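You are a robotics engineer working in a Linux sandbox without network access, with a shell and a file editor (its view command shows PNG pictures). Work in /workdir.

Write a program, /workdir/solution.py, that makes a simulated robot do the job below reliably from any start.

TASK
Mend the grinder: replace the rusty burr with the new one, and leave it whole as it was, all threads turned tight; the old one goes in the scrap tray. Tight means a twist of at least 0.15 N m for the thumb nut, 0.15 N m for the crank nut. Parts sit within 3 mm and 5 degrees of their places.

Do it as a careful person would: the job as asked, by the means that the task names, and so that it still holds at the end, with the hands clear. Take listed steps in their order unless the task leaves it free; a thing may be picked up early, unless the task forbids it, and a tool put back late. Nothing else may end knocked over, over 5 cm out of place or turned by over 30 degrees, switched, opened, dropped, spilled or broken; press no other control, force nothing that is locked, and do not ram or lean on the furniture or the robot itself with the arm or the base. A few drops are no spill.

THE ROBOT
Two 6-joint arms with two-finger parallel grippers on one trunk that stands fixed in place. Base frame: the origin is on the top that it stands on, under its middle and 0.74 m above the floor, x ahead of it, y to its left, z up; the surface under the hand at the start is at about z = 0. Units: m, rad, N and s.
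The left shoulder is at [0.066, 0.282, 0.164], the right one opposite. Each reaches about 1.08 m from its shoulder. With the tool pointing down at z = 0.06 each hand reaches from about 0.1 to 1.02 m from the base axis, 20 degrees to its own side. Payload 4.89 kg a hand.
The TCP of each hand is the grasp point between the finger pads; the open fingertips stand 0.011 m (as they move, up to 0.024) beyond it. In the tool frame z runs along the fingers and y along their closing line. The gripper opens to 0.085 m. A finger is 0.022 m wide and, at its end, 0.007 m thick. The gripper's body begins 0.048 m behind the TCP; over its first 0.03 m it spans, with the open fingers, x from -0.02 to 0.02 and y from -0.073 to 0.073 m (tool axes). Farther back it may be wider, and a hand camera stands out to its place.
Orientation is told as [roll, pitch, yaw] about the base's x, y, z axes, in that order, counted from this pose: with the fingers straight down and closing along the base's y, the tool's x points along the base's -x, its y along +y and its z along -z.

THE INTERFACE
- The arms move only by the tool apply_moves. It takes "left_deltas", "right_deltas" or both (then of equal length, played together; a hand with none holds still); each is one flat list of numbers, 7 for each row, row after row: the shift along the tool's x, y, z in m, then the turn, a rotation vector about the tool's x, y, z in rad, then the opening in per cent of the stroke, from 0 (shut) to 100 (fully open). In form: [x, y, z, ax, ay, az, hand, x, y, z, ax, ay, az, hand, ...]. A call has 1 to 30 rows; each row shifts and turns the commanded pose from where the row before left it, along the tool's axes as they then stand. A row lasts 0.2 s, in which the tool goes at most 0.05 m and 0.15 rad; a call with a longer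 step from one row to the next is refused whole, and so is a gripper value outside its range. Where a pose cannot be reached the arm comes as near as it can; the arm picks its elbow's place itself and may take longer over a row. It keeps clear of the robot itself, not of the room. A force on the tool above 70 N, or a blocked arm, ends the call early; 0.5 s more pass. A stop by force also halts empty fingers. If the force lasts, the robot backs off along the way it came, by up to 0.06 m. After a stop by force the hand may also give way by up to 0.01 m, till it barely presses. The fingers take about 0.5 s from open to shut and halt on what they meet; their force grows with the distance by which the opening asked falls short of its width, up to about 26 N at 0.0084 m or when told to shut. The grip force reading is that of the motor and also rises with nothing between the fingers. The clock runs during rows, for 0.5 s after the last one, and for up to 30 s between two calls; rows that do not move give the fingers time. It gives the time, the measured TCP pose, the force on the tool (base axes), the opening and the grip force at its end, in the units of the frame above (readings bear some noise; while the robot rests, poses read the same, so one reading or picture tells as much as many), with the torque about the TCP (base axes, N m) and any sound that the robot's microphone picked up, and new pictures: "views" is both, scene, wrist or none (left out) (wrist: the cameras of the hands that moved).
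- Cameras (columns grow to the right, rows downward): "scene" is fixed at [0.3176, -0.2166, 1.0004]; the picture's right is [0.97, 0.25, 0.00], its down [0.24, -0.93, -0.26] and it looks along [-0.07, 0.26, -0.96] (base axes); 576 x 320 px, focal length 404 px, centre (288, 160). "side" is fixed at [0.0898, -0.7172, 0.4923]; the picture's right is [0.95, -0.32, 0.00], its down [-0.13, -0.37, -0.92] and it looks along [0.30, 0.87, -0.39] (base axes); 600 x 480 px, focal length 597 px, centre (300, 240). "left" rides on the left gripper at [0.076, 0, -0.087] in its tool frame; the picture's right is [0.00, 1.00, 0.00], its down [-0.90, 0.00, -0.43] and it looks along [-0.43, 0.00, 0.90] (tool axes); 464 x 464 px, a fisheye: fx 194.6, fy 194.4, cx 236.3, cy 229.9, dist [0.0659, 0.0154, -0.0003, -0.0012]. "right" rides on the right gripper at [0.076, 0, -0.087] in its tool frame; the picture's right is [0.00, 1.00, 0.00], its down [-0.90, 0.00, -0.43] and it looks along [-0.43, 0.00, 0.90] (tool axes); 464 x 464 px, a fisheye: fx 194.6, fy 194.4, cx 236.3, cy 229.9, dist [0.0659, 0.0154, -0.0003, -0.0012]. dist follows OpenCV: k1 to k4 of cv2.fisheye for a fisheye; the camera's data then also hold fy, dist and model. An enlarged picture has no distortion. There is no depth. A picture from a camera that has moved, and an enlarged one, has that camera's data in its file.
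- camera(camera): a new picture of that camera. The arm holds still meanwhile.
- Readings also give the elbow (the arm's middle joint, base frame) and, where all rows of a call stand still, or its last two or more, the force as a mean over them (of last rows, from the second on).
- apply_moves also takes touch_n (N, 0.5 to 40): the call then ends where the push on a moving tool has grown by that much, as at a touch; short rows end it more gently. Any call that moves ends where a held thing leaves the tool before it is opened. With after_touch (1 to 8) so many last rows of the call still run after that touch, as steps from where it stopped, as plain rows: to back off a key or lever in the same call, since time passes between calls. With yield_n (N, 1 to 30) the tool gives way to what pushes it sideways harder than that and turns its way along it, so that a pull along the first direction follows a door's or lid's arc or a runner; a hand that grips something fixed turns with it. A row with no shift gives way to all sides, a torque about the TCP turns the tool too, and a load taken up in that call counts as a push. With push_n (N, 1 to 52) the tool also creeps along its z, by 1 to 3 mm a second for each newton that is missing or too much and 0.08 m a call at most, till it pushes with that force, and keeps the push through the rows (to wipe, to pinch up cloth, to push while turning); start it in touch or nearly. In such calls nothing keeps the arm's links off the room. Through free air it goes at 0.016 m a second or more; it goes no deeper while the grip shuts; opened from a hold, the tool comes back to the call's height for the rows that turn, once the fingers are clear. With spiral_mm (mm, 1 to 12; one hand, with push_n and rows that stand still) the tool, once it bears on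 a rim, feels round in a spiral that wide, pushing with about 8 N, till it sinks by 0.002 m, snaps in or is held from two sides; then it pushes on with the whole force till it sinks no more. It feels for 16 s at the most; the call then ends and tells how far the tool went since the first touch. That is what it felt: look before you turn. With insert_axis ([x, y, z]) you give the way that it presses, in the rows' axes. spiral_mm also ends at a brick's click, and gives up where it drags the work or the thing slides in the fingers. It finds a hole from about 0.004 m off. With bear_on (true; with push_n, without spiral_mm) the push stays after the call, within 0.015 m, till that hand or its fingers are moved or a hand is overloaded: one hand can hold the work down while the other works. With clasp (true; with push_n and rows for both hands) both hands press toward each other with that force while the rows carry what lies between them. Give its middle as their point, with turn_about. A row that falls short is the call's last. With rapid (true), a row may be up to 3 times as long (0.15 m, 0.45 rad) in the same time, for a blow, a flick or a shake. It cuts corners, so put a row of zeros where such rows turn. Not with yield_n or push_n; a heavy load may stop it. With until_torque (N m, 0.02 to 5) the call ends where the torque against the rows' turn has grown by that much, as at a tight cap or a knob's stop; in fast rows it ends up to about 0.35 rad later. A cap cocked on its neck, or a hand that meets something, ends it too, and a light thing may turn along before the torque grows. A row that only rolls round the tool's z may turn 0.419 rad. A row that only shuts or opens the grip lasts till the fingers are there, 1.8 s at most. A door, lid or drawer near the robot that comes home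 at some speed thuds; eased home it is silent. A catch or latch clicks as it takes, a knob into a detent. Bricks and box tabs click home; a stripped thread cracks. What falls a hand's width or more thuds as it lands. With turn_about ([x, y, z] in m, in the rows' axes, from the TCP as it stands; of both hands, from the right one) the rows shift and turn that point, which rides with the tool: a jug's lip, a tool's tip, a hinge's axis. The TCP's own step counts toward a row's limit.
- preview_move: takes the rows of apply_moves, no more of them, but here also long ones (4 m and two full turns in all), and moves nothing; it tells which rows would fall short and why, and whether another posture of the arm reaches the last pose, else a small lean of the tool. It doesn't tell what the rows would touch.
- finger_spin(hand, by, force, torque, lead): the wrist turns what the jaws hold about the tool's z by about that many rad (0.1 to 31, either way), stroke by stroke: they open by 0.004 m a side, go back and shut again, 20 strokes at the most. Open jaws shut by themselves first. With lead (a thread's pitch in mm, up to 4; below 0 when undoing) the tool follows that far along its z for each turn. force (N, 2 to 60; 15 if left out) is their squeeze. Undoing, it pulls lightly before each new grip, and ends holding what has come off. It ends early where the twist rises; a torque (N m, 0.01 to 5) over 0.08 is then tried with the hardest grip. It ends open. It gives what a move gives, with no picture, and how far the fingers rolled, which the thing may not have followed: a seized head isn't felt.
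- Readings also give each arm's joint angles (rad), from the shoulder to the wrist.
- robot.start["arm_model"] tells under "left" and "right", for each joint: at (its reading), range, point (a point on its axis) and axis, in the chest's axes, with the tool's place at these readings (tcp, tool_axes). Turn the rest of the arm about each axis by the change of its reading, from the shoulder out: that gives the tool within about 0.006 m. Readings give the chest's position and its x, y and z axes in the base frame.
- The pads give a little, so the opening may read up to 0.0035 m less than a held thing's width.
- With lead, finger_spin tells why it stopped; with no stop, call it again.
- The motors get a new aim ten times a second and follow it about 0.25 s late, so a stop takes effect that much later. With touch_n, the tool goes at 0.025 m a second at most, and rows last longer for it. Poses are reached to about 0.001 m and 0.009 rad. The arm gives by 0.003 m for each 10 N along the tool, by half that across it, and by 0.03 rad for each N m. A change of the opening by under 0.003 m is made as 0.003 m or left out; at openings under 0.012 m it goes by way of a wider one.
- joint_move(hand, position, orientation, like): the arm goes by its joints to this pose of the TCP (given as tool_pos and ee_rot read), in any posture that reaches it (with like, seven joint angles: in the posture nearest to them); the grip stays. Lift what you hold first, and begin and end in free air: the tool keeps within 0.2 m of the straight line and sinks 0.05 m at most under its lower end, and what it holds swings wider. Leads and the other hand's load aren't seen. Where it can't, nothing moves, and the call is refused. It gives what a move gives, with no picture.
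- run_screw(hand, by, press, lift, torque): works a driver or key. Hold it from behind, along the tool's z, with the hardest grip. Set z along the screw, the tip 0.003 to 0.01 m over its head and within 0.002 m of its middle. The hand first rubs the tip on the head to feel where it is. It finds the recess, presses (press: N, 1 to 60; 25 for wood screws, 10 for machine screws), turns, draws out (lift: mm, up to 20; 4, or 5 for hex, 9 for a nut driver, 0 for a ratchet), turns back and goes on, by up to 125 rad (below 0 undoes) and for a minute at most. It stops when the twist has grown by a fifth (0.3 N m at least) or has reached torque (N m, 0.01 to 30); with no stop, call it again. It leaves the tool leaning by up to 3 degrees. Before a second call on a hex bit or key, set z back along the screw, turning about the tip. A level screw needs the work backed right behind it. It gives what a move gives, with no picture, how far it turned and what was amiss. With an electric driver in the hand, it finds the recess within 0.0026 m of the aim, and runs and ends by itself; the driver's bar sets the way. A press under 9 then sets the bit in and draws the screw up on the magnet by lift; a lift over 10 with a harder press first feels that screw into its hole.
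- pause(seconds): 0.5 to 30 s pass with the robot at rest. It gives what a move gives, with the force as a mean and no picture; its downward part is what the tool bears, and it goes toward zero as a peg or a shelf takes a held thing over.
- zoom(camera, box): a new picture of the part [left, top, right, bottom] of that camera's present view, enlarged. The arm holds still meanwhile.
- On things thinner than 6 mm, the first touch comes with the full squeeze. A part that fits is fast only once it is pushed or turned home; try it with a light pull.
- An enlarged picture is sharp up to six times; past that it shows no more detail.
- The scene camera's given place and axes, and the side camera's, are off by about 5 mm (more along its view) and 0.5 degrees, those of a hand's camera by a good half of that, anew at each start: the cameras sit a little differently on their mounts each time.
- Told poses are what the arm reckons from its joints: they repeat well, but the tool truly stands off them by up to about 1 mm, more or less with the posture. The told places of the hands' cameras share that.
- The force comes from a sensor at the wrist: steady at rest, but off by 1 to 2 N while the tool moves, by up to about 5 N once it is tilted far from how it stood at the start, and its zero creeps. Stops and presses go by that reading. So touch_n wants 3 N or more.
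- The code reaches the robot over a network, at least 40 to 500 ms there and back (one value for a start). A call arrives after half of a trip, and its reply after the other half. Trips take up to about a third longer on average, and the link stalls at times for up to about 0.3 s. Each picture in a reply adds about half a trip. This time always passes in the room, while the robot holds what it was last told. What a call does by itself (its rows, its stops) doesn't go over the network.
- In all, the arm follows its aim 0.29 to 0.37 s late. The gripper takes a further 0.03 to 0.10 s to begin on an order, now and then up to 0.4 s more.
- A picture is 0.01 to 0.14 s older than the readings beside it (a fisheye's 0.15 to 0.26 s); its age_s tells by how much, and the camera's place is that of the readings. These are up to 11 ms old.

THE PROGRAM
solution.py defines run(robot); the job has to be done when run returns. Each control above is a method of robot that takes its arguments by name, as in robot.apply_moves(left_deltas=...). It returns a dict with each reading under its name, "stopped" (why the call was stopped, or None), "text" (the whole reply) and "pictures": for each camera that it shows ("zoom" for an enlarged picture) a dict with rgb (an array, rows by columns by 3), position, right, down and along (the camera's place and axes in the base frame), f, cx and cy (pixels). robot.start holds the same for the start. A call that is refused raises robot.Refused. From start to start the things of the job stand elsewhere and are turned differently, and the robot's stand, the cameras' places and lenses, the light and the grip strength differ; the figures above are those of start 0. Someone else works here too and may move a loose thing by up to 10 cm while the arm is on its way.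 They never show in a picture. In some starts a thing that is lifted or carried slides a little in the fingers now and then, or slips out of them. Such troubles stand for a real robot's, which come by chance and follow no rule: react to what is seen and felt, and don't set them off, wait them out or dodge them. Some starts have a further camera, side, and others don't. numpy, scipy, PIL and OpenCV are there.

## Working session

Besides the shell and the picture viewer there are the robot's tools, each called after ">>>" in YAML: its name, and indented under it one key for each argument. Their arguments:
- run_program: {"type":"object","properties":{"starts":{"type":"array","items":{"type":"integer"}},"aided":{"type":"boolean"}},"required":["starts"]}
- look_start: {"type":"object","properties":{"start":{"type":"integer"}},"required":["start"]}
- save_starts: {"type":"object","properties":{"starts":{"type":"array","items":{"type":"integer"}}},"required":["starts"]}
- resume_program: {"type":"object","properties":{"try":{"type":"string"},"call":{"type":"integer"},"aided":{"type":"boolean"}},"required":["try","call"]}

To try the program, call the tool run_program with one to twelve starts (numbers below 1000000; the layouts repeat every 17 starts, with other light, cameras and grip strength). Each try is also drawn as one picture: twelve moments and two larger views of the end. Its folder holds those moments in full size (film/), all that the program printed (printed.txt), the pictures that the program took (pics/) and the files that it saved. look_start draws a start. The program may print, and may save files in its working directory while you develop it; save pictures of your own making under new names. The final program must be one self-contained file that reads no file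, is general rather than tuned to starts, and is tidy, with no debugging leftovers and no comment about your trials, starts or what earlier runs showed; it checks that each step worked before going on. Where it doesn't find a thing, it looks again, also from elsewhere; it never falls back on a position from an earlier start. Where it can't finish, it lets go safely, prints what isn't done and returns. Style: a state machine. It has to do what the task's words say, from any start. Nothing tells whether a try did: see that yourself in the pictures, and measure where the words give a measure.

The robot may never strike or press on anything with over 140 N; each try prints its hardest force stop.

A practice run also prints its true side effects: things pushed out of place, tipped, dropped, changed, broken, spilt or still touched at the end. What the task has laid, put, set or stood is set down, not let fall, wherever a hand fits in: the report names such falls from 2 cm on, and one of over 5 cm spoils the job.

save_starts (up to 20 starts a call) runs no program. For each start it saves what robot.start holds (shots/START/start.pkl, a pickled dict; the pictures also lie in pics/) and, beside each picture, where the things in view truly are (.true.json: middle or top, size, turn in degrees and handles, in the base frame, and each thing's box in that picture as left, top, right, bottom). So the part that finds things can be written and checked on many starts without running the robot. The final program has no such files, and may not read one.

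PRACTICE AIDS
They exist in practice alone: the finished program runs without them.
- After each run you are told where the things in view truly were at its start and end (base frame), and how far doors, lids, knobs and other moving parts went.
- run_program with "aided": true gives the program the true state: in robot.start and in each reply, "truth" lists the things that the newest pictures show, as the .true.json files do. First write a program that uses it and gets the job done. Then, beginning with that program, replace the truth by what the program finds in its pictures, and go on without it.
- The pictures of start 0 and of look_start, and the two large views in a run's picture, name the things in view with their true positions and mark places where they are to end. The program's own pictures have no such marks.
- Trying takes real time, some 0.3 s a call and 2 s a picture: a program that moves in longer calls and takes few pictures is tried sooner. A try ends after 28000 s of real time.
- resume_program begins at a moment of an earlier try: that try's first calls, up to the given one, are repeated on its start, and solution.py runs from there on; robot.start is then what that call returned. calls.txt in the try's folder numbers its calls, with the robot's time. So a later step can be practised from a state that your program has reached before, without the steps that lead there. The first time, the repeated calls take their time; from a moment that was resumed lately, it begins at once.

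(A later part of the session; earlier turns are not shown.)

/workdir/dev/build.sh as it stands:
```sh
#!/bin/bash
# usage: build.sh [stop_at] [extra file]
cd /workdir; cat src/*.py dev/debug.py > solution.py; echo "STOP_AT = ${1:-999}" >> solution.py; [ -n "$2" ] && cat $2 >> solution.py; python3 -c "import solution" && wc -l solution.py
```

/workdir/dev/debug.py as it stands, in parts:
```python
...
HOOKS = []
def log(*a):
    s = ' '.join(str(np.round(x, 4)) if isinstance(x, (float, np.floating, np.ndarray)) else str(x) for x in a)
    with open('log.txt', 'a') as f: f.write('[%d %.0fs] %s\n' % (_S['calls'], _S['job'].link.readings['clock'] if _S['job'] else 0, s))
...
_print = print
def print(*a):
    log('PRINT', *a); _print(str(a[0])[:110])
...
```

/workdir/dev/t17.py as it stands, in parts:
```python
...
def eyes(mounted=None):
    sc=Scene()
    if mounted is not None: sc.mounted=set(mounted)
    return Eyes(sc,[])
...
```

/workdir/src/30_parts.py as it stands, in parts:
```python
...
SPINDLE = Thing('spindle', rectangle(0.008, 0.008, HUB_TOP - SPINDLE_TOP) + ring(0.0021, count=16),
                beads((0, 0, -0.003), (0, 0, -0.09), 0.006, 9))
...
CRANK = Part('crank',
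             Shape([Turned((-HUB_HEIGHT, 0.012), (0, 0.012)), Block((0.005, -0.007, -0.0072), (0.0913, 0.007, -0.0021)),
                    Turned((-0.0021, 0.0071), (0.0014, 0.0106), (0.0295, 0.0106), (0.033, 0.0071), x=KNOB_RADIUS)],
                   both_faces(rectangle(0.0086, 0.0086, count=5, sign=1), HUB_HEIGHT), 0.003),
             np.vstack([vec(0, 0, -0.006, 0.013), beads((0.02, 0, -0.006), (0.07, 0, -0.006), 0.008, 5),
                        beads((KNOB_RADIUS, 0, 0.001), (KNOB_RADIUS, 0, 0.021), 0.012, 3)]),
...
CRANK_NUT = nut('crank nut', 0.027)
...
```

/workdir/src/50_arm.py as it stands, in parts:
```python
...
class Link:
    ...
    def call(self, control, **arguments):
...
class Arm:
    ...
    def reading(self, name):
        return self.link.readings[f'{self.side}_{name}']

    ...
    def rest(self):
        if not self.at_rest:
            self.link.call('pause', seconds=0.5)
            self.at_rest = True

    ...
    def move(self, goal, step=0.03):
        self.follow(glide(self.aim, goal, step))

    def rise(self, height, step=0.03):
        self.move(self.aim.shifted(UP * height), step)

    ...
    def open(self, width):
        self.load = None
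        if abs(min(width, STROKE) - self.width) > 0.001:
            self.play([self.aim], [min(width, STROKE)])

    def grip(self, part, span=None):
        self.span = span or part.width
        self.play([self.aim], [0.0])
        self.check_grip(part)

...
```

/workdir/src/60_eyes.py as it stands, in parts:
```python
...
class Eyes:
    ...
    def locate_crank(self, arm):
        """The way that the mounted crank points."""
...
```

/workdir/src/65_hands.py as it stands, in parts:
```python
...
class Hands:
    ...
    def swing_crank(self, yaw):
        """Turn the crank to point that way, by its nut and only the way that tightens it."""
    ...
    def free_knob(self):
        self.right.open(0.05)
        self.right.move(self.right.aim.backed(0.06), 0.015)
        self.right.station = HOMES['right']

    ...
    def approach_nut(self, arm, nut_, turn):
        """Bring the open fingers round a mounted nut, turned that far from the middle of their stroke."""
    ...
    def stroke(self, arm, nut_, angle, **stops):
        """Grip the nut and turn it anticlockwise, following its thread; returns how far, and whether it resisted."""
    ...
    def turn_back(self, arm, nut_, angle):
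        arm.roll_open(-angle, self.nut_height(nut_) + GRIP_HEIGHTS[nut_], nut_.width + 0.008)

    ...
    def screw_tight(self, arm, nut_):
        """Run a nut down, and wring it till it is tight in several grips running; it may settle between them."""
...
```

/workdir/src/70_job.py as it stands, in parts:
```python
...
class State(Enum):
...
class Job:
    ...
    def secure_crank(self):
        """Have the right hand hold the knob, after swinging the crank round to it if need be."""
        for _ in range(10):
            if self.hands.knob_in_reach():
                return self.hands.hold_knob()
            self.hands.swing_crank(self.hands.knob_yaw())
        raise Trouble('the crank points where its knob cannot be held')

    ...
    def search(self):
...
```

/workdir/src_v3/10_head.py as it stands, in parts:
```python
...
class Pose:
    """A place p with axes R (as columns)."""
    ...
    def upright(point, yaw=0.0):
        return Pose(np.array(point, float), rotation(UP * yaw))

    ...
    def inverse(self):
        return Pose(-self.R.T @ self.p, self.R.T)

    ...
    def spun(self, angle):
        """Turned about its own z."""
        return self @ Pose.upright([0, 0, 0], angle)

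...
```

>>> run_program:
  starts: [102,103,105,106,107,110,111,112,114,116,117,118]

```text
start 102: the program ran to its end; ended at 2235 s after 1315 calls; force stops 0; side effects: none; picture: runs/030_start102/film.png
truly, at the start (base frame, m): grinder box middle [0.234, 0.092, 0.053], turned -80.0 degrees; grounds box middle [0.209, 0.087, 0.035], turned -80.0 degrees; grinder spindle middle [0.234, 0.091, 0.137], turned -125.0 degrees; burr middle [0.399, 0.339, 0.02], turned -50.0 degrees; grinder hopper middle [0.234, 0.092, 0.133], turned -35.0 degrees; grinder crank middle [0.209, 0.056, 0.207], turned -125.0 degrees; thumb nut middle [0.167, 0.139, 0.101], turned -80.0 degrees; thumb nut middle [0.301, 0.045, 0.101], turned -80.0 degrees; crank nut middle [0.233, 0.091, 0.205], turned -125.0 degrees; rusty burr middle [0.234, 0.091, 0.107], turned -125.0 degrees; grinder scrap top [0.352, -0.165, 0.004], turned -99.0 degrees; grinder leaflet middle [0.642, 0.128, 0.133], turned -86.0 degrees; spares board middle [0.322, 0.34, 0.013], turned -105.0 degrees; scrap tray middle [0.352, -0.165, 0.013], turned -99.0 degrees
truly, at the end (base frame, m): grinder box middle [0.233, 0.091, 0.053], turned -80.0 degrees; grounds box middle [0.208, 0.087, 0.035], turned -81.0 degrees; grinder spindle middle [0.233, 0.092, 0.137], turned -128.0 degrees; burr middle [0.233, 0.091, 0.107], turned -129.0 degrees; grinder hopper middle [0.234, 0.092, 0.133], turned -35.0 degrees; grinder crank middle [0.21, 0.056, 0.207], turned -123.0 degrees; thumb nut middle [0.166, 0.139, 0.101], turned -15.0 degrees; thumb nut middle [0.3, 0.044, 0.101], turned -26.0 degrees; crank nut middle [0.233, 0.091, 0.204], turned 145.0 degrees; rusty burr middle [0.353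, -0.163, 0.019], turned 22.0 degrees; grinder scrap top [0.352, -0.165, 0.004], turned -99.0 degrees; spares board middle [0.322, 0.34, 0.013], turned -105.0 degrees
The grinder is mended.
END calls 1315 troubles 0

start 103: the program ran to its end; ended at 2432 s after 1341 calls; force stops 0; side effects: none; picture: runs/030_start103/film.png
truly, at the start (base frame, m): grinder box middle [0.257, 0.024, 0.053], turned -132.0 degrees; grounds box middle [0.238, 0.041, 0.035], turned -132.0 degrees; grinder spindle middle [0.256, 0.024, 0.137], turned -177.0 degrees; burr middle [0.283, 0.326, 0.025], turned 9.0 degrees; grinder hopper middle [0.257, 0.024, 0.133], turned -87.0 degrees; grinder crank middle [0.214, 0.022, 0.207], turned -177.0 degrees; thumb nut middle [0.253, 0.106, 0.101], turned -132.0 degrees; thumb nut middle [0.261, -0.058, 0.101], turned -132.0 degrees; crank nut middle [0.256, 0.024, 0.205], turned -177.0 degrees; rusty burr middle [0.256, 0.024, 0.107], turned -177.0 degrees; grinder scrap top [0.268, -0.205, 0.004], turned -122.0 degrees; grinder leaflet middle [0.563, 0.094, 0.133], turned -103.0 degrees
truly, at the end (base frame, m): grinder box middle [0.254, 0.024, 0.053], turned -132.0 degrees; grounds box middle [0.236, 0.041, 0.035], turned -132.0 degrees; grinder spindle middle [0.255, 0.024, 0.137], turned 177.0 degrees; burr middle [0.255, 0.024, 0.107], turned -94.0 degrees; grinder hopper middle [0.255, 0.023, 0.133], turned -87.0 degrees; grinder crank middle [0.212, 0.022, 0.207], turned -178.0 degrees; thumb nut middle [0.25, 0.105, 0.101], turned -10.0 degrees; thumb nut middle [0.259, -0.058, 0.101], turned -64.0 degrees; crank nut middle [0.255, 0.024, 0.204], turned -91.0 degrees; rusty burr middle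 [0.268, -0.205, 0.019], turned 0.0 degrees; grinder scrap top [0.268, -0.205, 0.004], turned -122.0 degrees
The grinder is mended.
END calls 1341 troubles 0

start 105: the program ran to its end; ended at 2327 s after 1326 calls; force stops 0; side effects: none; picture: runs/030_start105/film.png
truly, at the start (base frame, m): grinder box middle [0.254, -0.021, 0.053], turned -62.0 degrees; grounds box middle [0.232, -0.033, 0.035], turned -62.0 degrees; grinder spindle middle [0.254, -0.021, 0.137], turned -107.0 degrees; burr middle [0.351, 0.301, 0.025], turned -140.0 degrees; grinder hopper middle [0.254, -0.021, 0.133], turned -17.0 degrees; grinder crank middle [0.242, -0.062, 0.207], turned -107.0 degrees; thumb nut middle [0.175, 0.002, 0.101], turned -62.0 degrees; thumb nut middle [0.333, -0.044, 0.101], turned -62.0 degrees; crank nut middle [0.254, -0.022, 0.205], turned -107.0 degrees; rusty burr middle [0.254, -0.021, 0.107], turned -107.0 degrees; grinder scrap top [0.374, -0.305, 0.004], turned -104.0 degrees; grinder leaflet middle [0.666, 0.046, 0.133], turned -81.0 degrees; scrap tray middle [0.374, -0.305, 0.013], turned -104.0 degrees; spares board middle [0.329, 0.228, 0.013], turned -68.0 degrees
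truly, at the end (base frame, m): grinder box middle [0.253, -0.022, 0.053], turned -62.0 degrees; grounds box middle [0.231, -0.033, 0.035], turned -63.0 degrees; grinder spindle middle [0.253, -0.021, 0.137], turned -113.0 degrees; burr middle [0.253, -0.021, 0.107], turned 157.0 degrees; grinder hopper middle [0.253, -0.021, 0.133], turned -17.0 degrees; grinder crank middle [0.241, -0.062, 0.207], turned -107.0 degrees; thumb nut middle [0.175, 0.003, 0.101], turned 12.0 degrees; thumb nut middle [0.331, -0.046, 0.101], turned 90.0 degrees; crank nut middle [0.253, -0.022, 0.204], turned -113.0 degrees; rusty burr middle [0.375, -0.305, 0.019], turned 22.0 degrees; grinder scrap top [0.374, -0.305, 0.004], turned -104.0 degrees; scrap tray middle [0.374, -0.305, 0.013], turned -104.0 degrees; spares board middle [0.329, 0.228, 0.013], turned -68.0 degrees
The grinder is mended.
END calls 1326 troubles 0

start 106: the program ran to its end; ended at 2366 s after 1283 calls; force stops 0; side effects: none; picture: runs/030_start106/film.png
truly, at the start (base frame, m): grinder box middle [0.176, 0.062, 0.053], turned -93.0 degrees; grounds box middle [0.152, 0.063, 0.035], turned -93.0 degrees; grinder spindle middle [0.176, 0.062, 0.137], turned -138.0 degrees; burr middle [0.238, 0.278, 0.021], turned -86.0 degrees; grinder hopper middle [0.176, 0.062, 0.133], turned -48.0 degrees; grinder crank middle [0.145, 0.033, 0.207], turned -138.0 degrees; thumb nut middle [0.122, 0.123, 0.101], turned -93.0 degrees; thumb nut middle [0.231, 0.001, 0.101], turned -93.0 degrees; crank nut middle [0.176, 0.061, 0.205], turned -138.0 degrees; rusty burr middle [0.176, 0.062, 0.107], turned -138.0 degrees; grinder scrap top [0.305, -0.27, 0.004], turned -113.0 degrees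; grinder leaflet middle [0.556, 0.034, 0.133], turned -101.0 degrees
truly, at the end (base frame, m): grinder box middle [0.173, 0.063, 0.053], turned -94.0 degrees; grounds box middle [0.148, 0.065, 0.035], turned -94.0 degrees; grinder spindle middle [0.173, 0.063, 0.137], turned -144.0 degrees; burr middle [0.173, 0.063, 0.107], turned -145.0 degrees; grinder hopper middle [0.173, 0.064, 0.133], turned -49.0 degrees; grinder crank middle [0.141, 0.035, 0.207], turned -139.0 degrees; thumb nut middle [0.118, 0.124, 0.101], turned -14.0 degrees; thumb nut middle [0.227, 0.001, 0.101], turned -110.0 degrees; crank nut middle [0.173, 0.063, 0.204], turned -52.0 degrees; rusty burr middle [0.305, -0.269, 0.019], turned 45.0 degrees; grinder scrap top [0.305, -0.27, 0.004], turned -113.0 degrees; scrap tray middle [0.305, -0.27, 0.013], turned -113.0 degrees; spares board middle [0.309, 0.258, 0.013], turned -112.0 degrees
The grinder is mended.
END calls 1283 troubles 0

start 107: the program ran to its end; ended at 2081 s after 1310 calls; force stops 0; side effects: none; picture: runs/030_start107/film.png
truly, at the start (base frame, m): grinder box middle [0.384, 0.148, 0.053], turned -51.0 degrees; grounds box middle [0.364, 0.132, 0.035], turned -51.0 degrees; grinder spindle middle [0.384, 0.148, 0.137], turned -96.0 degrees; burr middle [0.371, 0.411, 0.025], turned -9.0 degrees; grinder hopper middle [0.384, 0.148, 0.133], turned -6.0 degrees; grinder crank middle [0.379, 0.105, 0.207], turned -96.0 degrees; thumb nut middle [0.302, 0.157, 0.101], turned -51.0 degrees; thumb nut middle [0.465, 0.139, 0.101], turned -51.0 degrees; crank nut middle [0.384, 0.147, 0.205], turned -96.0 degrees; rusty burr middle [0.384, 0.148, 0.107], turned -96.0 degrees;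 grinder scrap top [0.322, -0.121, 0.004], turned -82.0 degrees
truly, at the end (base frame, m): grinder box middle [0.383, 0.147, 0.053], turned -51.0 degrees; grounds box middle [0.363, 0.132, 0.035], turned -52.0 degrees; grinder spindle middle [0.383, 0.147, 0.137], turned -101.0 degrees; burr middle [0.383, 0.148, 0.107], turned -101.0 degrees; grinder hopper middle [0.383, 0.148, 0.133], turned -6.0 degrees; grinder crank middle [0.378, 0.105, 0.207], turned -96.0 degrees; thumb nut middle [0.301, 0.156, 0.101], turned 41.0 degrees; thumb nut middle [0.464, 0.138, 0.101], turned 144.0 degrees; crank nut middle [0.383, 0.147, 0.204], turned -42.0 degrees; rusty burr middle [0.322, -0.12, 0.019], turned 22.0 degrees; grinder scrap top [0.322, -0.121, 0.004], turned -82.0 degrees; spares board middle [0.317, 0.355, 0.013], turned -89.0 degrees
truly, parts that move: brown mailer left outer wall turns from 90 (shut) to 0 (open) degrees: 0 at the start, 0 to 0 on the way, 0 at the end; brown mailer right outer wall turns from 90 (shut) to 0 (open) degrees: 0 at the start, 0 to 0 on the way, 0 at the end; brown mailer right inner wall turns from 90 (shut) to 0 (open) degrees: 0 at the start, 0 to 0 on the way, 0 at the end
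The grinder is mended.
END calls 1310 troubles 0

start 110: the program ran to its end; ended at 3058 s after 2019 calls; force stops 0; side effects: none; picture: runs/030_start110/film.png
truly, at the start (base frame, m): grinder box middle [0.211, 0.058, 0.053], turned -22.0 degrees; grounds box middle [0.202, 0.035, 0.035], turned -22.0 degrees; grinder spindle middle [0.211, 0.058, 0.137], turned -67.0 degrees; burr middle [0.199, 0.29, 0.022], turned 173.0 degrees; grinder hopper middle [0.211, 0.058, 0.133], turned 23.0 degrees; grinder crank middle [0.228, 0.019, 0.207], turned -67.0 degrees; thumb nut middle [0.136, 0.027, 0.101], turned -22.0 degrees; thumb nut middle [0.287, 0.09, 0.101], turned -22.0 degrees; crank nut middle [0.212, 0.058, 0.205], turned -67.0 degrees; rusty burr middle [0.211, 0.058, 0.107], turned -67.0 degrees; grinder scrap top [0.264, -0.161, 0.004], turned -122.0 degrees; grinder leaflet middle [0.555, 0.003, 0.133], turned -101.0 degrees
truly, at the end (base frame, m): grinder box middle [0.211, 0.061, 0.053], turned -22.0 degrees; grounds box middle [0.201, 0.038, 0.035], turned -22.0 degrees; grinder spindle middle [0.211, 0.061, 0.137], turned -73.0 degrees; burr middle [0.211, 0.062, 0.107], turned 107.0 degrees; grinder hopper middle [0.211, 0.061, 0.133], turned 23.0 degrees; grinder crank middle [0.228, 0.021, 0.207], turned -68.0 degrees; thumb nut middle [0.135, 0.029, 0.101], turned 123.0 degrees; thumb nut middle [0.287, 0.093, 0.101], turned 153.0 degrees; crank nut middle [0.212, 0.06, 0.205], turned 6.0 degrees; rusty burr middle [0.265, -0.161, 0.019], turned -90.0 degrees; grinder scrap top [0.264, -0.161, 0.004], turned -122.0 degrees; spares board middle [0.243, 0.365, 0.013], turned -74.0 degrees
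truly, parts that move: brown mailer right inner wall turns from 90 (shut) to 0 (open) degrees: 0 at the start, 0 to 0 on the way, 0 at the end; brown mailer left outer wall turns from 90 (shut) to 0 (open) degrees: 0 at the start, 0 to 0 on the way, 0 at the end; brown mailer left inner wall turns from 90 (shut) to 0 (open) degrees: 0 at the start, 0 to 0 on the way, 0 at the end
The grinder is mended.
END calls 2019 troubles 0

start 111: the program ran to its end; ended at 2200 s after 1324 calls; force stops 0; side effects: none; picture: runs/030_start111/film.png
truly, at the start (base frame, m): grinder box middle [0.158, 0.127, 0.053], turned -67.0 degrees; grounds box middle [0.135, 0.117, 0.035], turned -67.0 degrees; grinder spindle middle [0.158, 0.127, 0.137], turned -112.0 degrees; burr middle [0.22, 0.387, 0.025], turned -164.0 degrees; grinder hopper middle [0.158, 0.127, 0.133], turned -22.0 degrees; grinder crank middle [0.142, 0.087, 0.207], turned -112.0 degrees; thumb nut middle [0.082, 0.158, 0.101], turned -67.0 degrees; thumb nut middle [0.234, 0.096, 0.101], turned -67.0 degrees; crank nut middle [0.157, 0.126, 0.205], turned -112.0 degrees; rusty burr middle [0.158, 0.127, 0.107], turned -112.0 degrees; grinder scrap top [0.304, -0.077, 0.004], turned -100.0 degrees; grinder leaflet middle [0.579, 0.155, 0.133], turned -85.0 degrees
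truly, at the end (base frame, m): grinder box middle [0.156, 0.126, 0.053], turned -67.0 degrees; grounds box middle [0.133, 0.117, 0.035], turned -68.0 degrees; grinder spindle middle [0.156, 0.126, 0.137], turned -118.0 degrees; burr middle [0.156, 0.126, 0.107], turned 61.0 degrees; grinder hopper middle [0.156, 0.126, 0.133], turned -22.0 degrees; grinder crank middle [0.14, 0.087, 0.207], turned -113.0 degrees; thumb nut middle [0.08, 0.157, 0.101], turned -160.0 degrees; thumb nut middle [0.232, 0.095, 0.101], turned -179.0 degrees; crank nut middle [0.156, 0.126, 0.204], turned -34.0 degrees; rusty burr middle [0.305, -0.077, 0.019], turned 22.0 degrees; grinder scrap top [0.304, -0.077, 0.004], turned -100.0 degrees; spares board middle [0.242, 0.337, 0.013], turned -77.0 degrees; grinder leaflet middle [0.579, 0.155, 0.133], turned -85.0 degrees
truly, parts that move: brown mailer lid turns from 90 (shut) to 0 (open) degrees: -0 at the start, -0 to -0 on the way, -0 at the end
The grinder is mended.
END calls 1324 troubles 0

start 112: the program ran to its end; ended at 2101 s after 1357 calls; force stops 0; side effects: none; picture: runs/030_start112/film.png
truly, at the start (base frame, m): grinder box middle [0.329, 0.037, 0.053], turned -91.0 degrees; grounds box middle [0.304, 0.038, 0.035], turned -91.0 degrees; grinder spindle middle [0.329, 0.037, 0.137], turned -136.0 degrees; burr middle [0.368, 0.309, 0.025], turned -80.0 degrees; grinder hopper middle [0.329, 0.037, 0.133], turned -46.0 degrees; grinder crank middle [0.298, 0.008, 0.207], turned -136.0 degrees; thumb nut middle [0.273, 0.097, 0.101], turned -91.0 degrees; thumb nut middle [0.386, -0.022, 0.101], turned -91.0 degrees; crank nut middle [0.329, 0.037, 0.205], turned -136.0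 degrees; rusty burr middle [0.329, 0.037, 0.107], turned -136.0 degrees; grinder scrap top [0.392, -0.194, 0.004], turned -92.0 degrees; grinder leaflet middle [0.621, 0.107, 0.133], turned -95.0 degrees; scrap tray middle [0.392, -0.194, 0.013], turned -92.0 degrees; spares board middle [0.399, 0.324, 0.013], turned -115.0 degrees
truly, at the end (base frame, m): grinder box middle [0.327, 0.037, 0.053], turned -92.0 degrees; grounds box middle [0.302, 0.038, 0.035], turned -92.0 degrees; grinder spindle middle [0.327, 0.037, 0.137], turned -142.0 degrees; burr middle [0.328, 0.037, 0.107], turned -142.0 degrees; grinder hopper middle [0.327, 0.037, 0.133], turned -47.0 degrees; grinder crank middle [0.296, 0.008, 0.207], turned -137.0 degrees; thumb nut middle [0.271, 0.097, 0.101], turned 138.0 degrees; thumb nut middle [0.383, -0.023, 0.101], turned 128.0 degrees; crank nut middle [0.327, 0.037, 0.204], turned -13.0 degrees; rusty burr middle [0.394, -0.193, 0.019], turned 0.0 degrees; grinder scrap top [0.392, -0.194, 0.004], turned -92.0 degrees; spares board middle [0.399, 0.324, 0.013], turned -115.0 degrees; scrap tray middle [0.392, -0.194, 0.013], turned -92.0 degrees
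truly, parts that move: brown mailer left outer wall turns from 90 (shut) to 0 (open) degrees: 0 at the start, 0 to 0 on the way, 0 at the end; brown mailer right inner wall turns from 90 (shut) to 0 (open) degrees: 0 at the start, 0 to 0 on the way, 0 at the end
PUT_ON: the crank is not in the left fingers
The grinder is mended.
END calls 1357 troubles 1

start 114: the program ran to its end; ended at 2245 s after 1336 calls; force stops 0; side effects: none; picture: runs/030_start114/film.png
truly, at the start (base frame, m): grinder box middle [0.211, 0.129, 0.053], turned -73.0 degrees; grounds box middle [0.187, 0.122, 0.035], turned -73.0 degrees; grinder spindle middle [0.21, 0.129, 0.137], turned -118.0 degrees; burr middle [0.381, 0.359, 0.025], turned -91.0 degrees; grinder hopper middle [0.211, 0.129, 0.133], turned -28.0 degrees; grinder crank middle [0.19, 0.091, 0.207], turned -118.0 degrees; thumb nut middle [0.138, 0.168, 0.101], turned -73.0 degrees; thumb nut middle [0.283, 0.091, 0.101], turned -73.0 degrees; crank nut middle [0.21, 0.129, 0.205], turned -118.0 degrees; rusty burr middle [0.211, 0.129, 0.107], turned -118.0 degrees; grinder scrap top [0.333, -0.091, 0.004], turned -104.0 degrees; grinder leaflet middle [0.624, 0.127, 0.133], turned -96.0 degrees; spares board middle [0.351, 0.359, 0.013], turned -80.0 degrees; scrap tray middle [0.333, -0.091, 0.013], turned -104.0 degrees
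truly, at the end (base frame, m): grinder box middle [0.208, 0.13, 0.053], turned -73.0 degrees; grounds box middle [0.185, 0.123, 0.035], turned -73.0 degrees; grinder spindle middle [0.209, 0.13, 0.137], turned -126.0 degrees; burr middle [0.209, 0.131, 0.107], turned -126.0 degrees; grinder hopper middle [0.208, 0.131, 0.133], turned -28.0 degrees; grinder crank middle [0.187, 0.094, 0.207], turned -120.0 degrees; thumb nut middle [0.136, 0.168, 0.101], turned 79.0 degrees; thumb nut middle [0.281, 0.091, 0.101], turned 177.0 degrees; crank nut middle [0.209, 0.13, 0.204], turned -25.0 degrees; rusty burr middle [0.333, -0.091, 0.019], turned 22.0 degrees; grinder scrap top [0.333, -0.091, 0.004], turned -104.0 degrees; spares board middle [0.351, 0.359, 0.013], turned -80.0 degrees
The grinder is mended.
END calls 1336 troubles 0

start 116: the program ran to its end; ended at 2048 s after 1304 calls; force stops 0; side effects: none; picture: runs/030_start116/film.png
truly, at the start (base frame, m): grinder box middle [0.195, 0.008, 0.053], turned -87.0 degrees; grounds box middle [0.17, 0.006, 0.035], turned -87.0 degrees; grinder spindle middle [0.195, 0.008, 0.137], turned -132.0 degrees; burr middle [0.408, 0.289, 0.021], turned 18.0 degrees; grinder hopper middle [0.195, 0.008, 0.133], turned -42.0 degrees; grinder crank middle [0.166, -0.024, 0.207], turned -132.0 degrees; thumb nut middle [0.134, 0.063, 0.101], turned -87.0 degrees; thumb nut middle [0.256, -0.047, 0.101], turned -87.0 degrees; crank nut middle [0.194, 0.007, 0.205], turned -132.0 degrees; rusty burr middle [0.195, 0.008, 0.107], turned -132.0 degrees; grinder scrap top [0.372, -0.228, 0.004], turned -98.0 degrees; grinder leaflet middle [0.624, -0.047, 0.133], turned -111.0 degrees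; spares board middle [0.334, 0.283, 0.013], turned -101.0 degrees; scrap tray middle [0.372, -0.228, 0.013], turned -98.0 degrees
truly, at the end (base frame, m): grinder box middle [0.194, 0.007, 0.053], turned -88.0 degrees; grounds box middle [0.169, 0.007, 0.035], turned -88.0 degrees; grinder spindle middle [0.193, 0.007, 0.137], turned -139.0 degrees; burr middle [0.194, 0.008, 0.107], turned 40.0 degrees; grinder hopper middle [0.193, 0.008, 0.133], turned -43.0 degrees; grinder crank middle [0.164, -0.024, 0.207], turned -134.0 degrees; thumb nut middle [0.134, 0.063, 0.101], turned -29.0 degrees; thumb nut middle [0.254, -0.048, 0.101], turned 149.0 degrees; crank nut middle [0.193, 0.007, 0.205], turned -141.0 degrees; rusty burr middle [0.372, -0.228, 0.019], turned 23.0 degrees; grinder scrap top [0.372, -0.228, 0.004], turned -98.0 degrees; scrap tray middle [0.372, -0.228, 0.013], turned -98.0 degrees; spares board middle [0.333, 0.282, 0.013], turned -101.0 degrees
The grinder is mended.
END calls 1304 troubles 0

start 117: the program ran to its end; ended at 2566 s after 1351 calls; force stops 0; side effects: none; picture: runs/030_start117/film.png
truly, at the start (base frame, m): grinder box middle [0.349, 0.108, 0.053], turned -73.0 degrees; grounds box middle [0.326, 0.1, 0.035], turned -73.0 degrees; grinder spindle middle [0.349, 0.108, 0.137], turned -118.0 degrees; burr middle [0.31, 0.359, 0.025], turned 137.0 degrees; grinder hopper middle [0.349, 0.108, 0.133], turned -28.0 degrees; grinder crank middle [0.329, 0.07, 0.207], turned -118.0 degrees; thumb nut middle [0.277, 0.146, 0.101], turned -73.0 degrees; thumb nut middle [0.422, 0.07, 0.101], turned -73.0 degrees; crank nut middle [0.349, 0.107, 0.205], turned -118.0 degrees; rusty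 burr middle [0.349, 0.108, 0.107], turned -118.0 degrees; grinder scrap top [0.371, -0.191, 0.004], turned -58.0 degrees; grinder leaflet middle [0.662, 0.032, 0.133], turned -71.0 degrees; scrap tray middle [0.371, -0.191, 0.013], turned -58.0 degrees
truly, at the end (base frame, m): grinder box middle [0.348, 0.108, 0.053], turned -73.0 degrees; grounds box middle [0.324, 0.101, 0.035], turned -74.0 degrees; grinder spindle middle [0.348, 0.107, 0.137], turned -126.0 degrees; burr middle [0.349, 0.108, 0.107], turned -36.0 degrees; grinder hopper middle [0.348, 0.107, 0.133], turned -28.0 degrees; grinder crank middle [0.326, 0.07, 0.207], turned -121.0 degrees; thumb nut middle [0.276, 0.147, 0.101], turned 175.0 degrees; thumb nut middle [0.421, 0.069, 0.101], turned 175.0 degrees; crank nut middle [0.348, 0.106, 0.205], turned 77.0 degrees; rusty burr middle [0.372, -0.191, 0.019], turned 0.0 degrees; grinder scrap top [0.371, -0.191, 0.004], turned -58.0 degrees; spares board middle [0.341, 0.403, 0.013], turned -96.0 degrees; scrap tray middle [0.371, -0.191, 0.013], turned -58.0 degrees
truly, parts that move: brown mailer left inner wall turns from 90 (shut) to 0 (open) degrees: 0 at the start, 0 to 0 on the way, 0 at the end; brown mailer right inner wall turns from 90 (shut) to 0 (open) degrees: 0 at the start, 0 to 0 on the way, 0 at the end
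FIT_THUMB_NUT: the first thumb nut is not in the left fingers
The grinder is mended.
END calls 1351 troubles 1

start 118: the program ran to its end; ended at 2181 s after 1293 calls; force stops 0; side effects: none; picture: runs/030_start118/film.png
truly, at the start (base frame, m): grinder box middle [0.37, 0.125, 0.053], turned -76.0 degrees; grounds box middle [0.346, 0.118, 0.035], turned -76.0 degrees; grinder spindle middle [0.37, 0.124, 0.137], turned -121.0 degrees; burr middle [0.356, 0.402, 0.025], turned -124.0 degrees; grinder hopper middle [0.37, 0.125, 0.133], turned -31.0 degrees; grinder crank middle [0.348, 0.088, 0.207], turned -121.0 degrees; thumb nut middle [0.3, 0.167, 0.101], turned -76.0 degrees; thumb nut middle [0.441, 0.082, 0.101], turned -76.0 degrees; crank nut middle [0.37, 0.124, 0.205], turned -121.0 degrees; rusty burr middle [0.37, 0.124, 0.107], turned -121.0 degrees; grinder scrap top [0.343, -0.148, 0.004], turned -127.0 degrees; grinder leaflet middle [0.661, 0.183, 0.133], turned -79.0 degrees
truly, at the end (base frame, m): grinder box middle [0.368, 0.124, 0.053], turned -76.0 degrees; grounds box middle [0.344, 0.118, 0.035], turned -76.0 degrees; grinder spindle middle [0.369, 0.124, 0.137], turned -127.0 degrees; burr middle [0.368, 0.124, 0.107], turned -37.0 degrees; grinder hopper middle [0.368, 0.124, 0.133], turned -31.0 degrees; grinder crank middle [0.346, 0.088, 0.207], turned -122.0 degrees; thumb nut middle [0.298, 0.166, 0.101], turned -19.0 degrees; thumb nut middle [0.439, 0.082, 0.101], turned 163.0 degrees; crank nut middle [0.368, 0.124, 0.204], turned 76.0 degrees; rusty burr middle [0.345, -0.148, 0.019], turned 0.0 degrees; grinder scrap top [0.343, -0.148, 0.004], turned -127.0 degrees; spares board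 middle [0.37, 0.44, 0.013], turned -90.0 degrees
truly, parts that move: brown mailer left outer wall turns from 90 (shut) to 0 (open) degrees: 0 at the start, 0 to 0 on the way, 0 at the end; brown mailer right inner wall turns from 90 (shut) to 0 (open) degrees: 0 at the start, 0 to 0 on the way, 0 at the end
The grinder is mended.
END calls 1293 troubles 0
```

```bash
cd /workdir; python3 - <<'E'
import re,glob
for d in sorted(glob.glob('/workdir/runs/030_*')):
    out='';
    for l in open(d+'/log.txt'):
        if '===== ' in l and 'FIT' in l: out+=' |'
        m=re.search(r'wring \S+ turns (\S+) peak (\S+)',l)
        if m: out+=' '+m[2][1:]
    print(d[-3:],out)
E
sed -n '/def calibrate(self):/,/def plan/p' src/70_job.py | wc -l
```

```text
102  | .05 .17 .39 .39 .41 | .04 .24 .40 .38 | | .03 .25 .13 .21 .28 .21
103  | .02 .13 .33 .33 .27 | .05 .15 .31 .32 .28 | | .03 .23 .12 .19 .30 .21 .28
105  | .04 .17 .33 .34 .33 | .04 .09 .35 .33 .29 | | .05 .21 .14 .25 .31 .37
106  | .04 .32 .43 .44 | .04 .22 .47 .39 | | .05 .27 .15 .23 .36 .49
107  | .04 .17 .33 .37 .34 | .05 .16 .35 .32 .35 | | .02 .28 .14 .22 .31 .39
110  | .04 .20 .34 .35 | .02 .03 .04 .03 .02 .05 .02 .07 .24 .26 .24 | | .02 .15 .35 .17 .24 .30 .41
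111  | .02 .19 .51 .42 .51 | .04 .28 .51 .50 | | .03 .26 .14 .28 .36 .42
112  | .04 .35 .45 .44 | .03 .12 .44 .47 .43 | | .04 .18 .15 .15 .21 .25 .31
114  | .02 .10 .34 .34 .33 | .04 .09 .36 .31 .34 | | .03 .28 .13 .24 .31 .40
116  | .05 .21 .38 .48 | .04 .24 .41 .46 | | .03 .26 .13 .21 .34 .45
117  | | .03 .10 .28 .29 .32 | .05 .11 .33 .29 .32 | | .04 .21 .13 .23 .29 .38
118  | .04 .14 .54 .44 .39 | .05 .19 .45 .48 .44 | | .04 .25 .13 .22 .31 .38
15
```

```bash
cd /workdir && cat > dev/x_play.py <<'E'
def state(job, tag):
    T = {}
    for cam in ('left', 'right'):
        for t in job.link.call('camera', camera=cam).get('truth') or []: T[t['name']] = t
        if all(n in T for n in ('grinder crank', 'grinder spindle', 'crank nut')): break
    y = lambda n: T[n]['yaw'] if n in T else float('nan')
    w = lambda a: (a + 180) % 360 - 180
    job.left.rest(); job.right.rest()
    _print(tag, 'crank %.0f c-s %.0f n-s %.0f tilt %s T %.3f F %s' % (y('grinder crank'), w(y('grinder crank') - y('grinder spindle')), w(y('crank nut') - y('grinder spindle')), T.get('grinder crank', {}).get('tilt'), job.left.reading('torque')[2], job.right.reading('wrist_force')))
def knob(job, deg):
    c = Pose.upright(job.poses[SPINDLE].p); job.right.move(c.spun(math.radians(deg)) @ c.inverse() @ job.right.aim, 0.001)
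def hook(job):
    if job.state is not State.UNDO_CRANK_NUT: return
    h, L = job.hands, job.left
    job.eyes.locate_crank(L); state(job, 'start'); job.secure_crank(); state(job, 'secured')
    h.approach_nut(L, CRANK_NUT, -2.8)
    for k in range(2):
        d, _ = h.stroke(L, CRANK_NUT, 5.6)
        if k == 0: h.turn_back(L, CRANK_NUT, d)
    L.open(0.035); state(job, 'loose')
    h.screw_tight(L, CRANK_NUT); state(job, 'tight')
    for k in range(3): knob(job, -4); state(job, 'free push')
    L.grip(CRANK_NUT); state(job, 'gripped')
    for k in range(9): knob(job, -1.2); state(job, 'held push')
    L.open(0.035); state(job, 'opened'); knob(job, 2)
    L.rise(0.045); h.free_knob(); state(job, 'freed')
    job.eyes.locate_crank(L); h.swing_crank(job.poses[CRANK].yaw - 1.2); state(job, 'swung')
    job.state = State.GIVE_UP
HOOKS.append(hook)
E
dev/build.sh 999 dev/x_play.py
```

```text
2523 solution.py
```

>>> run_program:
  starts: [13,10]
  aided: true

```text
start 13: the program ran to its end; ended at 478 s after 307 calls; force stops 0; side effects: none; picture: runs/031_start13/film.png
truly, at the start (base frame, m): grinder box middle [0.373, 0.021, 0.053], turned -150.0 degrees; grounds box middle [0.361, 0.042, 0.035], turned -150.0 degrees; grinder spindle middle [0.373, 0.021, 0.137], turned 165.0 degrees; burr middle [0.406, 0.187, 0.025], turned 60.0 degrees; grinder hopper middle [0.373, 0.021, 0.133], turned -105.0 degrees; grinder crank middle [0.332, 0.032, 0.207], turned 165.0 degrees; thumb nut middle [0.395, 0.1, 0.101], turned -150.0 degrees; thumb nut middle [0.352, -0.058, 0.101], turned -150.0 degrees; crank nut middle [0.373, 0.021, 0.205], turned 165.0 degrees; rusty burr middle [0.373, 0.021, 0.107], turned 165.0 degrees; grinder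 scrap top [0.337, -0.209, 0.004], turned -108.0 degrees; scrap tray middle [0.337, -0.209, 0.013], turned -108.0 degrees; grinder leaflet middle [0.689, -0.016, 0.133], turned -100.0 degrees
truly, at the end (base frame, m): grinder box middle [0.373, 0.021, 0.053], turned -150.0 degrees; grounds box middle [0.361, 0.042, 0.035], turned -150.0 degrees; grinder spindle middle [0.373, 0.02, 0.137], turned -151.0 degrees; burr middle [0.406, 0.187, 0.025], turned 60.0 degrees; grinder hopper middle [0.373, 0.021, 0.133], turned -105.0 degrees; grinder crank middle [0.338, -0.004, 0.207], turned -146.0 degrees; thumb nut middle [0.395, 0.1, 0.101], turned -150.0 degrees; thumb nut middle [0.352, -0.058, 0.101], turned -150.0 degrees; crank nut middle [0.373, 0.02, 0.205], turned 85.0 degrees; grinder scrap top [0.337, -0.209, 0.004], turned -108.0 degrees; scrap tray middle [0.337, -0.209, 0.013], turned -108.0 degrees; spares board middle [0.36, 0.239, 0.013], turned -98.0 degrees
start crank 165 c-s 0 n-s 0 tilt 0 T 0.000 F [-0.4, 0.4, 0.0]
secured crank -55 c-s 0 n-s 0 tilt 0 T 0.010 F [-1.5, 0.3, -2.8]
loose crank -54 c-s 0 n-s -83 tilt 7 T 0.000 F [-1.4, 0.4, -2.9]
tight crank -58 c-s 5 n-s -133 tilt 0 T 0.020 F [-1.9, 0.5, -2.8]
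free push crank -59 c-s 5 n-s -133 tilt 0 T 0.010 F [-2.2, 0.3, -2.5]
free push crank -63 c-s 5 n-s -134 tilt 0 T 0.020 F [-1.4, 0.7, -2.9]
free push crank -67 c-s 5 n-s -133 tilt 0 T 0.010 F [-1.7, 0.1, -3.2]
gripped crank -67 c-s 5 n-s -133 tilt 0 T 0.010 F [-1.6, 0.0, -3.0]
held push crank -67 c-s 5 n-s -133 tilt 0 T -0.080 F [-0.3, 0.3, -3.1]
held push crank -68 c-s 5 n-s -133 tilt 0 T -0.160 F [-0.1, 1.4, -2.5]
held push crank -70 c-s 5 n-s -131 tilt 0 T -0.140 F [-0.1, 2.1, -3.7]
held push crank -71 c-s 4 n-s -131 tilt 0 T -0.170 F [0.3, 0.9, -3.3]
held push crank -72 c-s 5 n-s -129 tilt 0 T -0.150 F [0.3, 0.3, -3.0]
held push crank -73 c-s 5 n-s -128 tilt 0 T -0.150 F [0.3, -0.1, -3.1]
held push crank -74 c-s 5 n-s -127 tilt 0 T -0.160 F [0.3, 0.4, -2.2]
held push crank -75 c-s 5 n-s -126 tilt 0 T -0.170 F [0.2, -0.2, -3.1]
held push crank -77 c-s 4 n-s -125 tilt 0 T -0.120 F [-1.2, 0.4, -2.9]
opened crank -78 c-s 4 n-s -125 tilt 0 T 0.010 F [-2.9, 0.1, -3.0]
freed crank -78 c-s 4 n-s -125 tilt 0 T 0.000 F [-2.8, 0.2, -3.4]
swung crank -146 c-s 5 n-s -124 tilt 0 T 0.000 F [-0.3, -0.2, -0.1]
Not done: the rusty burr is not in the scrap tray; the new burr is not fitted; the first thumb nut is not fitt
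END calls 307 troubles 0

start 10: the program ran to its end; ended at 471 s after 328 calls; force stops 0; side effects: none; picture: runs/031_start10/film.png
truly, at the start (base frame, m): grinder box middle [0.329, 0.037, 0.053], turned -91.0 degrees; grounds box middle [0.304, 0.038, 0.035], turned -91.0 degrees; grinder spindle middle [0.329, 0.037, 0.137], turned -136.0 degrees; burr middle [0.368, 0.309, 0.025], turned -80.0 degrees; grinder hopper middle [0.329, 0.037, 0.133], turned -46.0 degrees; grinder crank middle [0.298, 0.008, 0.207], turned -136.0 degrees; thumb nut middle [0.273, 0.097, 0.101], turned -91.0 degrees; thumb nut middle [0.386, -0.022, 0.101], turned -91.0 degrees; crank nut middle [0.329, 0.037, 0.205], turned -136.0 degrees; rusty burr middle [0.329, 0.037, 0.107], turned -136.0 degrees; grinder scrap top [0.392, -0.194, 0.004], turned -92.0 degrees; grinder leaflet middle [0.621, 0.107, 0.133], turned -95.0 degrees
truly, at the end (base frame, m): grinder box middle [0.329, 0.037, 0.053], turned -91.0 degrees; grounds box middle [0.304, 0.038, 0.035], turned -91.0 degrees; grinder spindle middle [0.329, 0.037, 0.137], turned -149.0 degrees; burr middle [0.368, 0.309, 0.025], turned -80.0 degrees; grinder hopper middle [0.329, 0.037, 0.133], turned -46.0 degrees; grinder crank middle [0.295, 0.012, 0.207], turned -144.0 degrees; thumb nut middle [0.273, 0.097, 0.101], turned -91.0 degrees; thumb nut middle [0.386, -0.022, 0.101], turned -91.0 degrees; crank nut middle [0.329, 0.037, 0.204], turned 84.0 degrees; rusty burr middle [0.33, 0.037, 0.107], turned -149.0 degrees; grinder scrap top [0.392, -0.194, 0.004], turned -92.0 degrees; spares board middle [0.399, 0.324, 0.013], turned -115.0 degrees; scrap tray middle [0.392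, -0.194, 0.013], turned -92.0 degrees
start crank -136 c-s 0 n-s 0 tilt 0 T 0.000 F [-0.7, 0.6, 0.2]
secured crank -55 c-s 0 n-s 0 tilt 0 T -0.010 F [-5.2, 1.5, 1.7]
loose crank -52 c-s 0 n-s -84 tilt 7 T -0.010 F [-5.0, 2.1, 1.7]
tight crank -56 c-s 5 n-s -135 tilt 0 T -0.010 F [-5.2, 1.9, 1.2]
free push crank -57 c-s 5 n-s -135 tilt 0 T 0.000 F [-4.8, 1.7, 1.6]
free push crank -61 c-s 5 n-s -135 tilt 0 T 0.000 F [-4.4, 1.9, 1.4]
free push crank -65 c-s 5 n-s -135 tilt 0 T -0.010 F [-3.9, 1.5, 2.1]
gripped crank -65 c-s 5 n-s -135 tilt 0 T -0.020 F [-4.0, 1.5, 1.7]
held push crank -66 c-s 5 n-s -134 tilt 0 T -0.100 F [-4.0, 2.1, 2.2]
held push crank -67 c-s 5 n-s -134 tilt 0 T -0.200 F [-2.0, 2.8, 2.1]
held push crank -68 c-s 5 n-s -133 tilt 0 T -0.170 F [-2.6, 2.1, 2.3]
held push crank -69 c-s 5 n-s -132 tilt 0 T -0.180 F [-2.3, 2.6, 2.8]
held push crank -70 c-s 5 n-s -131 tilt 0 T -0.170 F [-2.6, 2.0, 2.2]
held push crank -71 c-s 5 n-s -131 tilt 0 T -0.180 F [-2.0, 1.0, 2.7]
held push crank -72 c-s 5 n-s -130 tilt 0 T -0.170 F [-2.2, 1.6, 1.9]
held push crank -74 c-s 4 n-s -129 tilt 0 T -0.210 F [-2.1, 2.3, 2.1]
held push crank -75 c-s 4 n-s -128 tilt 0 T -0.180 F [-2.4, 2.0, 2.0]
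opened crank -76 c-s 4 n-s -127 tilt 0 T 0.000 F [-3.9, 1.6, 2.4]
freed crank -76 c-s 4 n-s -127 tilt 0 T -0.010 F [-4.4, 1.6, 1.5]
swung crank -144 c-s 5 n-s -127 tilt 0 T 0.000 F [-0.2, 0.7, -0.3]
Not done: the rusty burr is not in the scrap tray; the new burr is not fitted; the first thumb nut is not fitt
END calls 328 troubles 0
```

```bash
cd /workdir && ls && ls src dev && wc -l src/*.py && cat dev/build.sh
```

```text
dev
pics
runs
shots
show_truth.py
solution.py
src
src_v1
src_v2
src_v3
start0
tmp
dev:
base.py
base2.py
build.sh
d1.py
debug.py
debug_old.py
dry.py
e1.py
e10.py
e11.py
e2.py
e3.py
e4.py
e5.py
e6.py
e7.py
e8.py
e9.py
ed.py
hunt_cases.pkl
leaf.pkl
leaf.py
m1.py
mc.py
mcplot.py
mcroute.py
mcwhy.py
mktruth.py
mont.py
old_job.py
t.sh
t1.py
t10.py
t11.py
t12.py
t13.py
t14.py
t15.py
t16.py
t17.py
t18.py
t19.py
t2.py
t20.py
t21.py
t22.py
t23.py
t24.py
t25.py
t26.py
t27.py
t28.py
t3.py
t30.py
t31.py
t32.py
t4.py
t5.py
t6.py
t7.py
t8.py
t9.py
truth.pkl
unused.py
vt.py
wr.py
x1.py
x2.py
x_drop.py
x_play.py

src:
10_head.py
20_vision.py
25_solids.py
30_parts.py
40_shape.py
50_arm.py
55_sight.py
60_eyes.py
63_grasps.py
65_hands.py
70_job.py
   153 src/10_head.py
   235 src/20_vision.py
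    74 src/25_solids.py
   139 src/30_parts.py
   174 src/40_shape.py
   303 src/50_arm.py
    97 src/55_sight.py
   255 src/60_eyes.py
   123 src/63_grasps.py
   455 src/65_hands.py
   379 src/70_job.py
  2387 total
#!/bin/bash
# usage: build.sh [stop_at] [extra file]
cd /workdir; cat src/*.py dev/debug.py > solution.py; echo "STOP_AT = ${1:-999}" >> solution.py; [ -n "$2" ] && cat $2 >> solution.py; python3 -c "import solution" && wc -l solution.py
```

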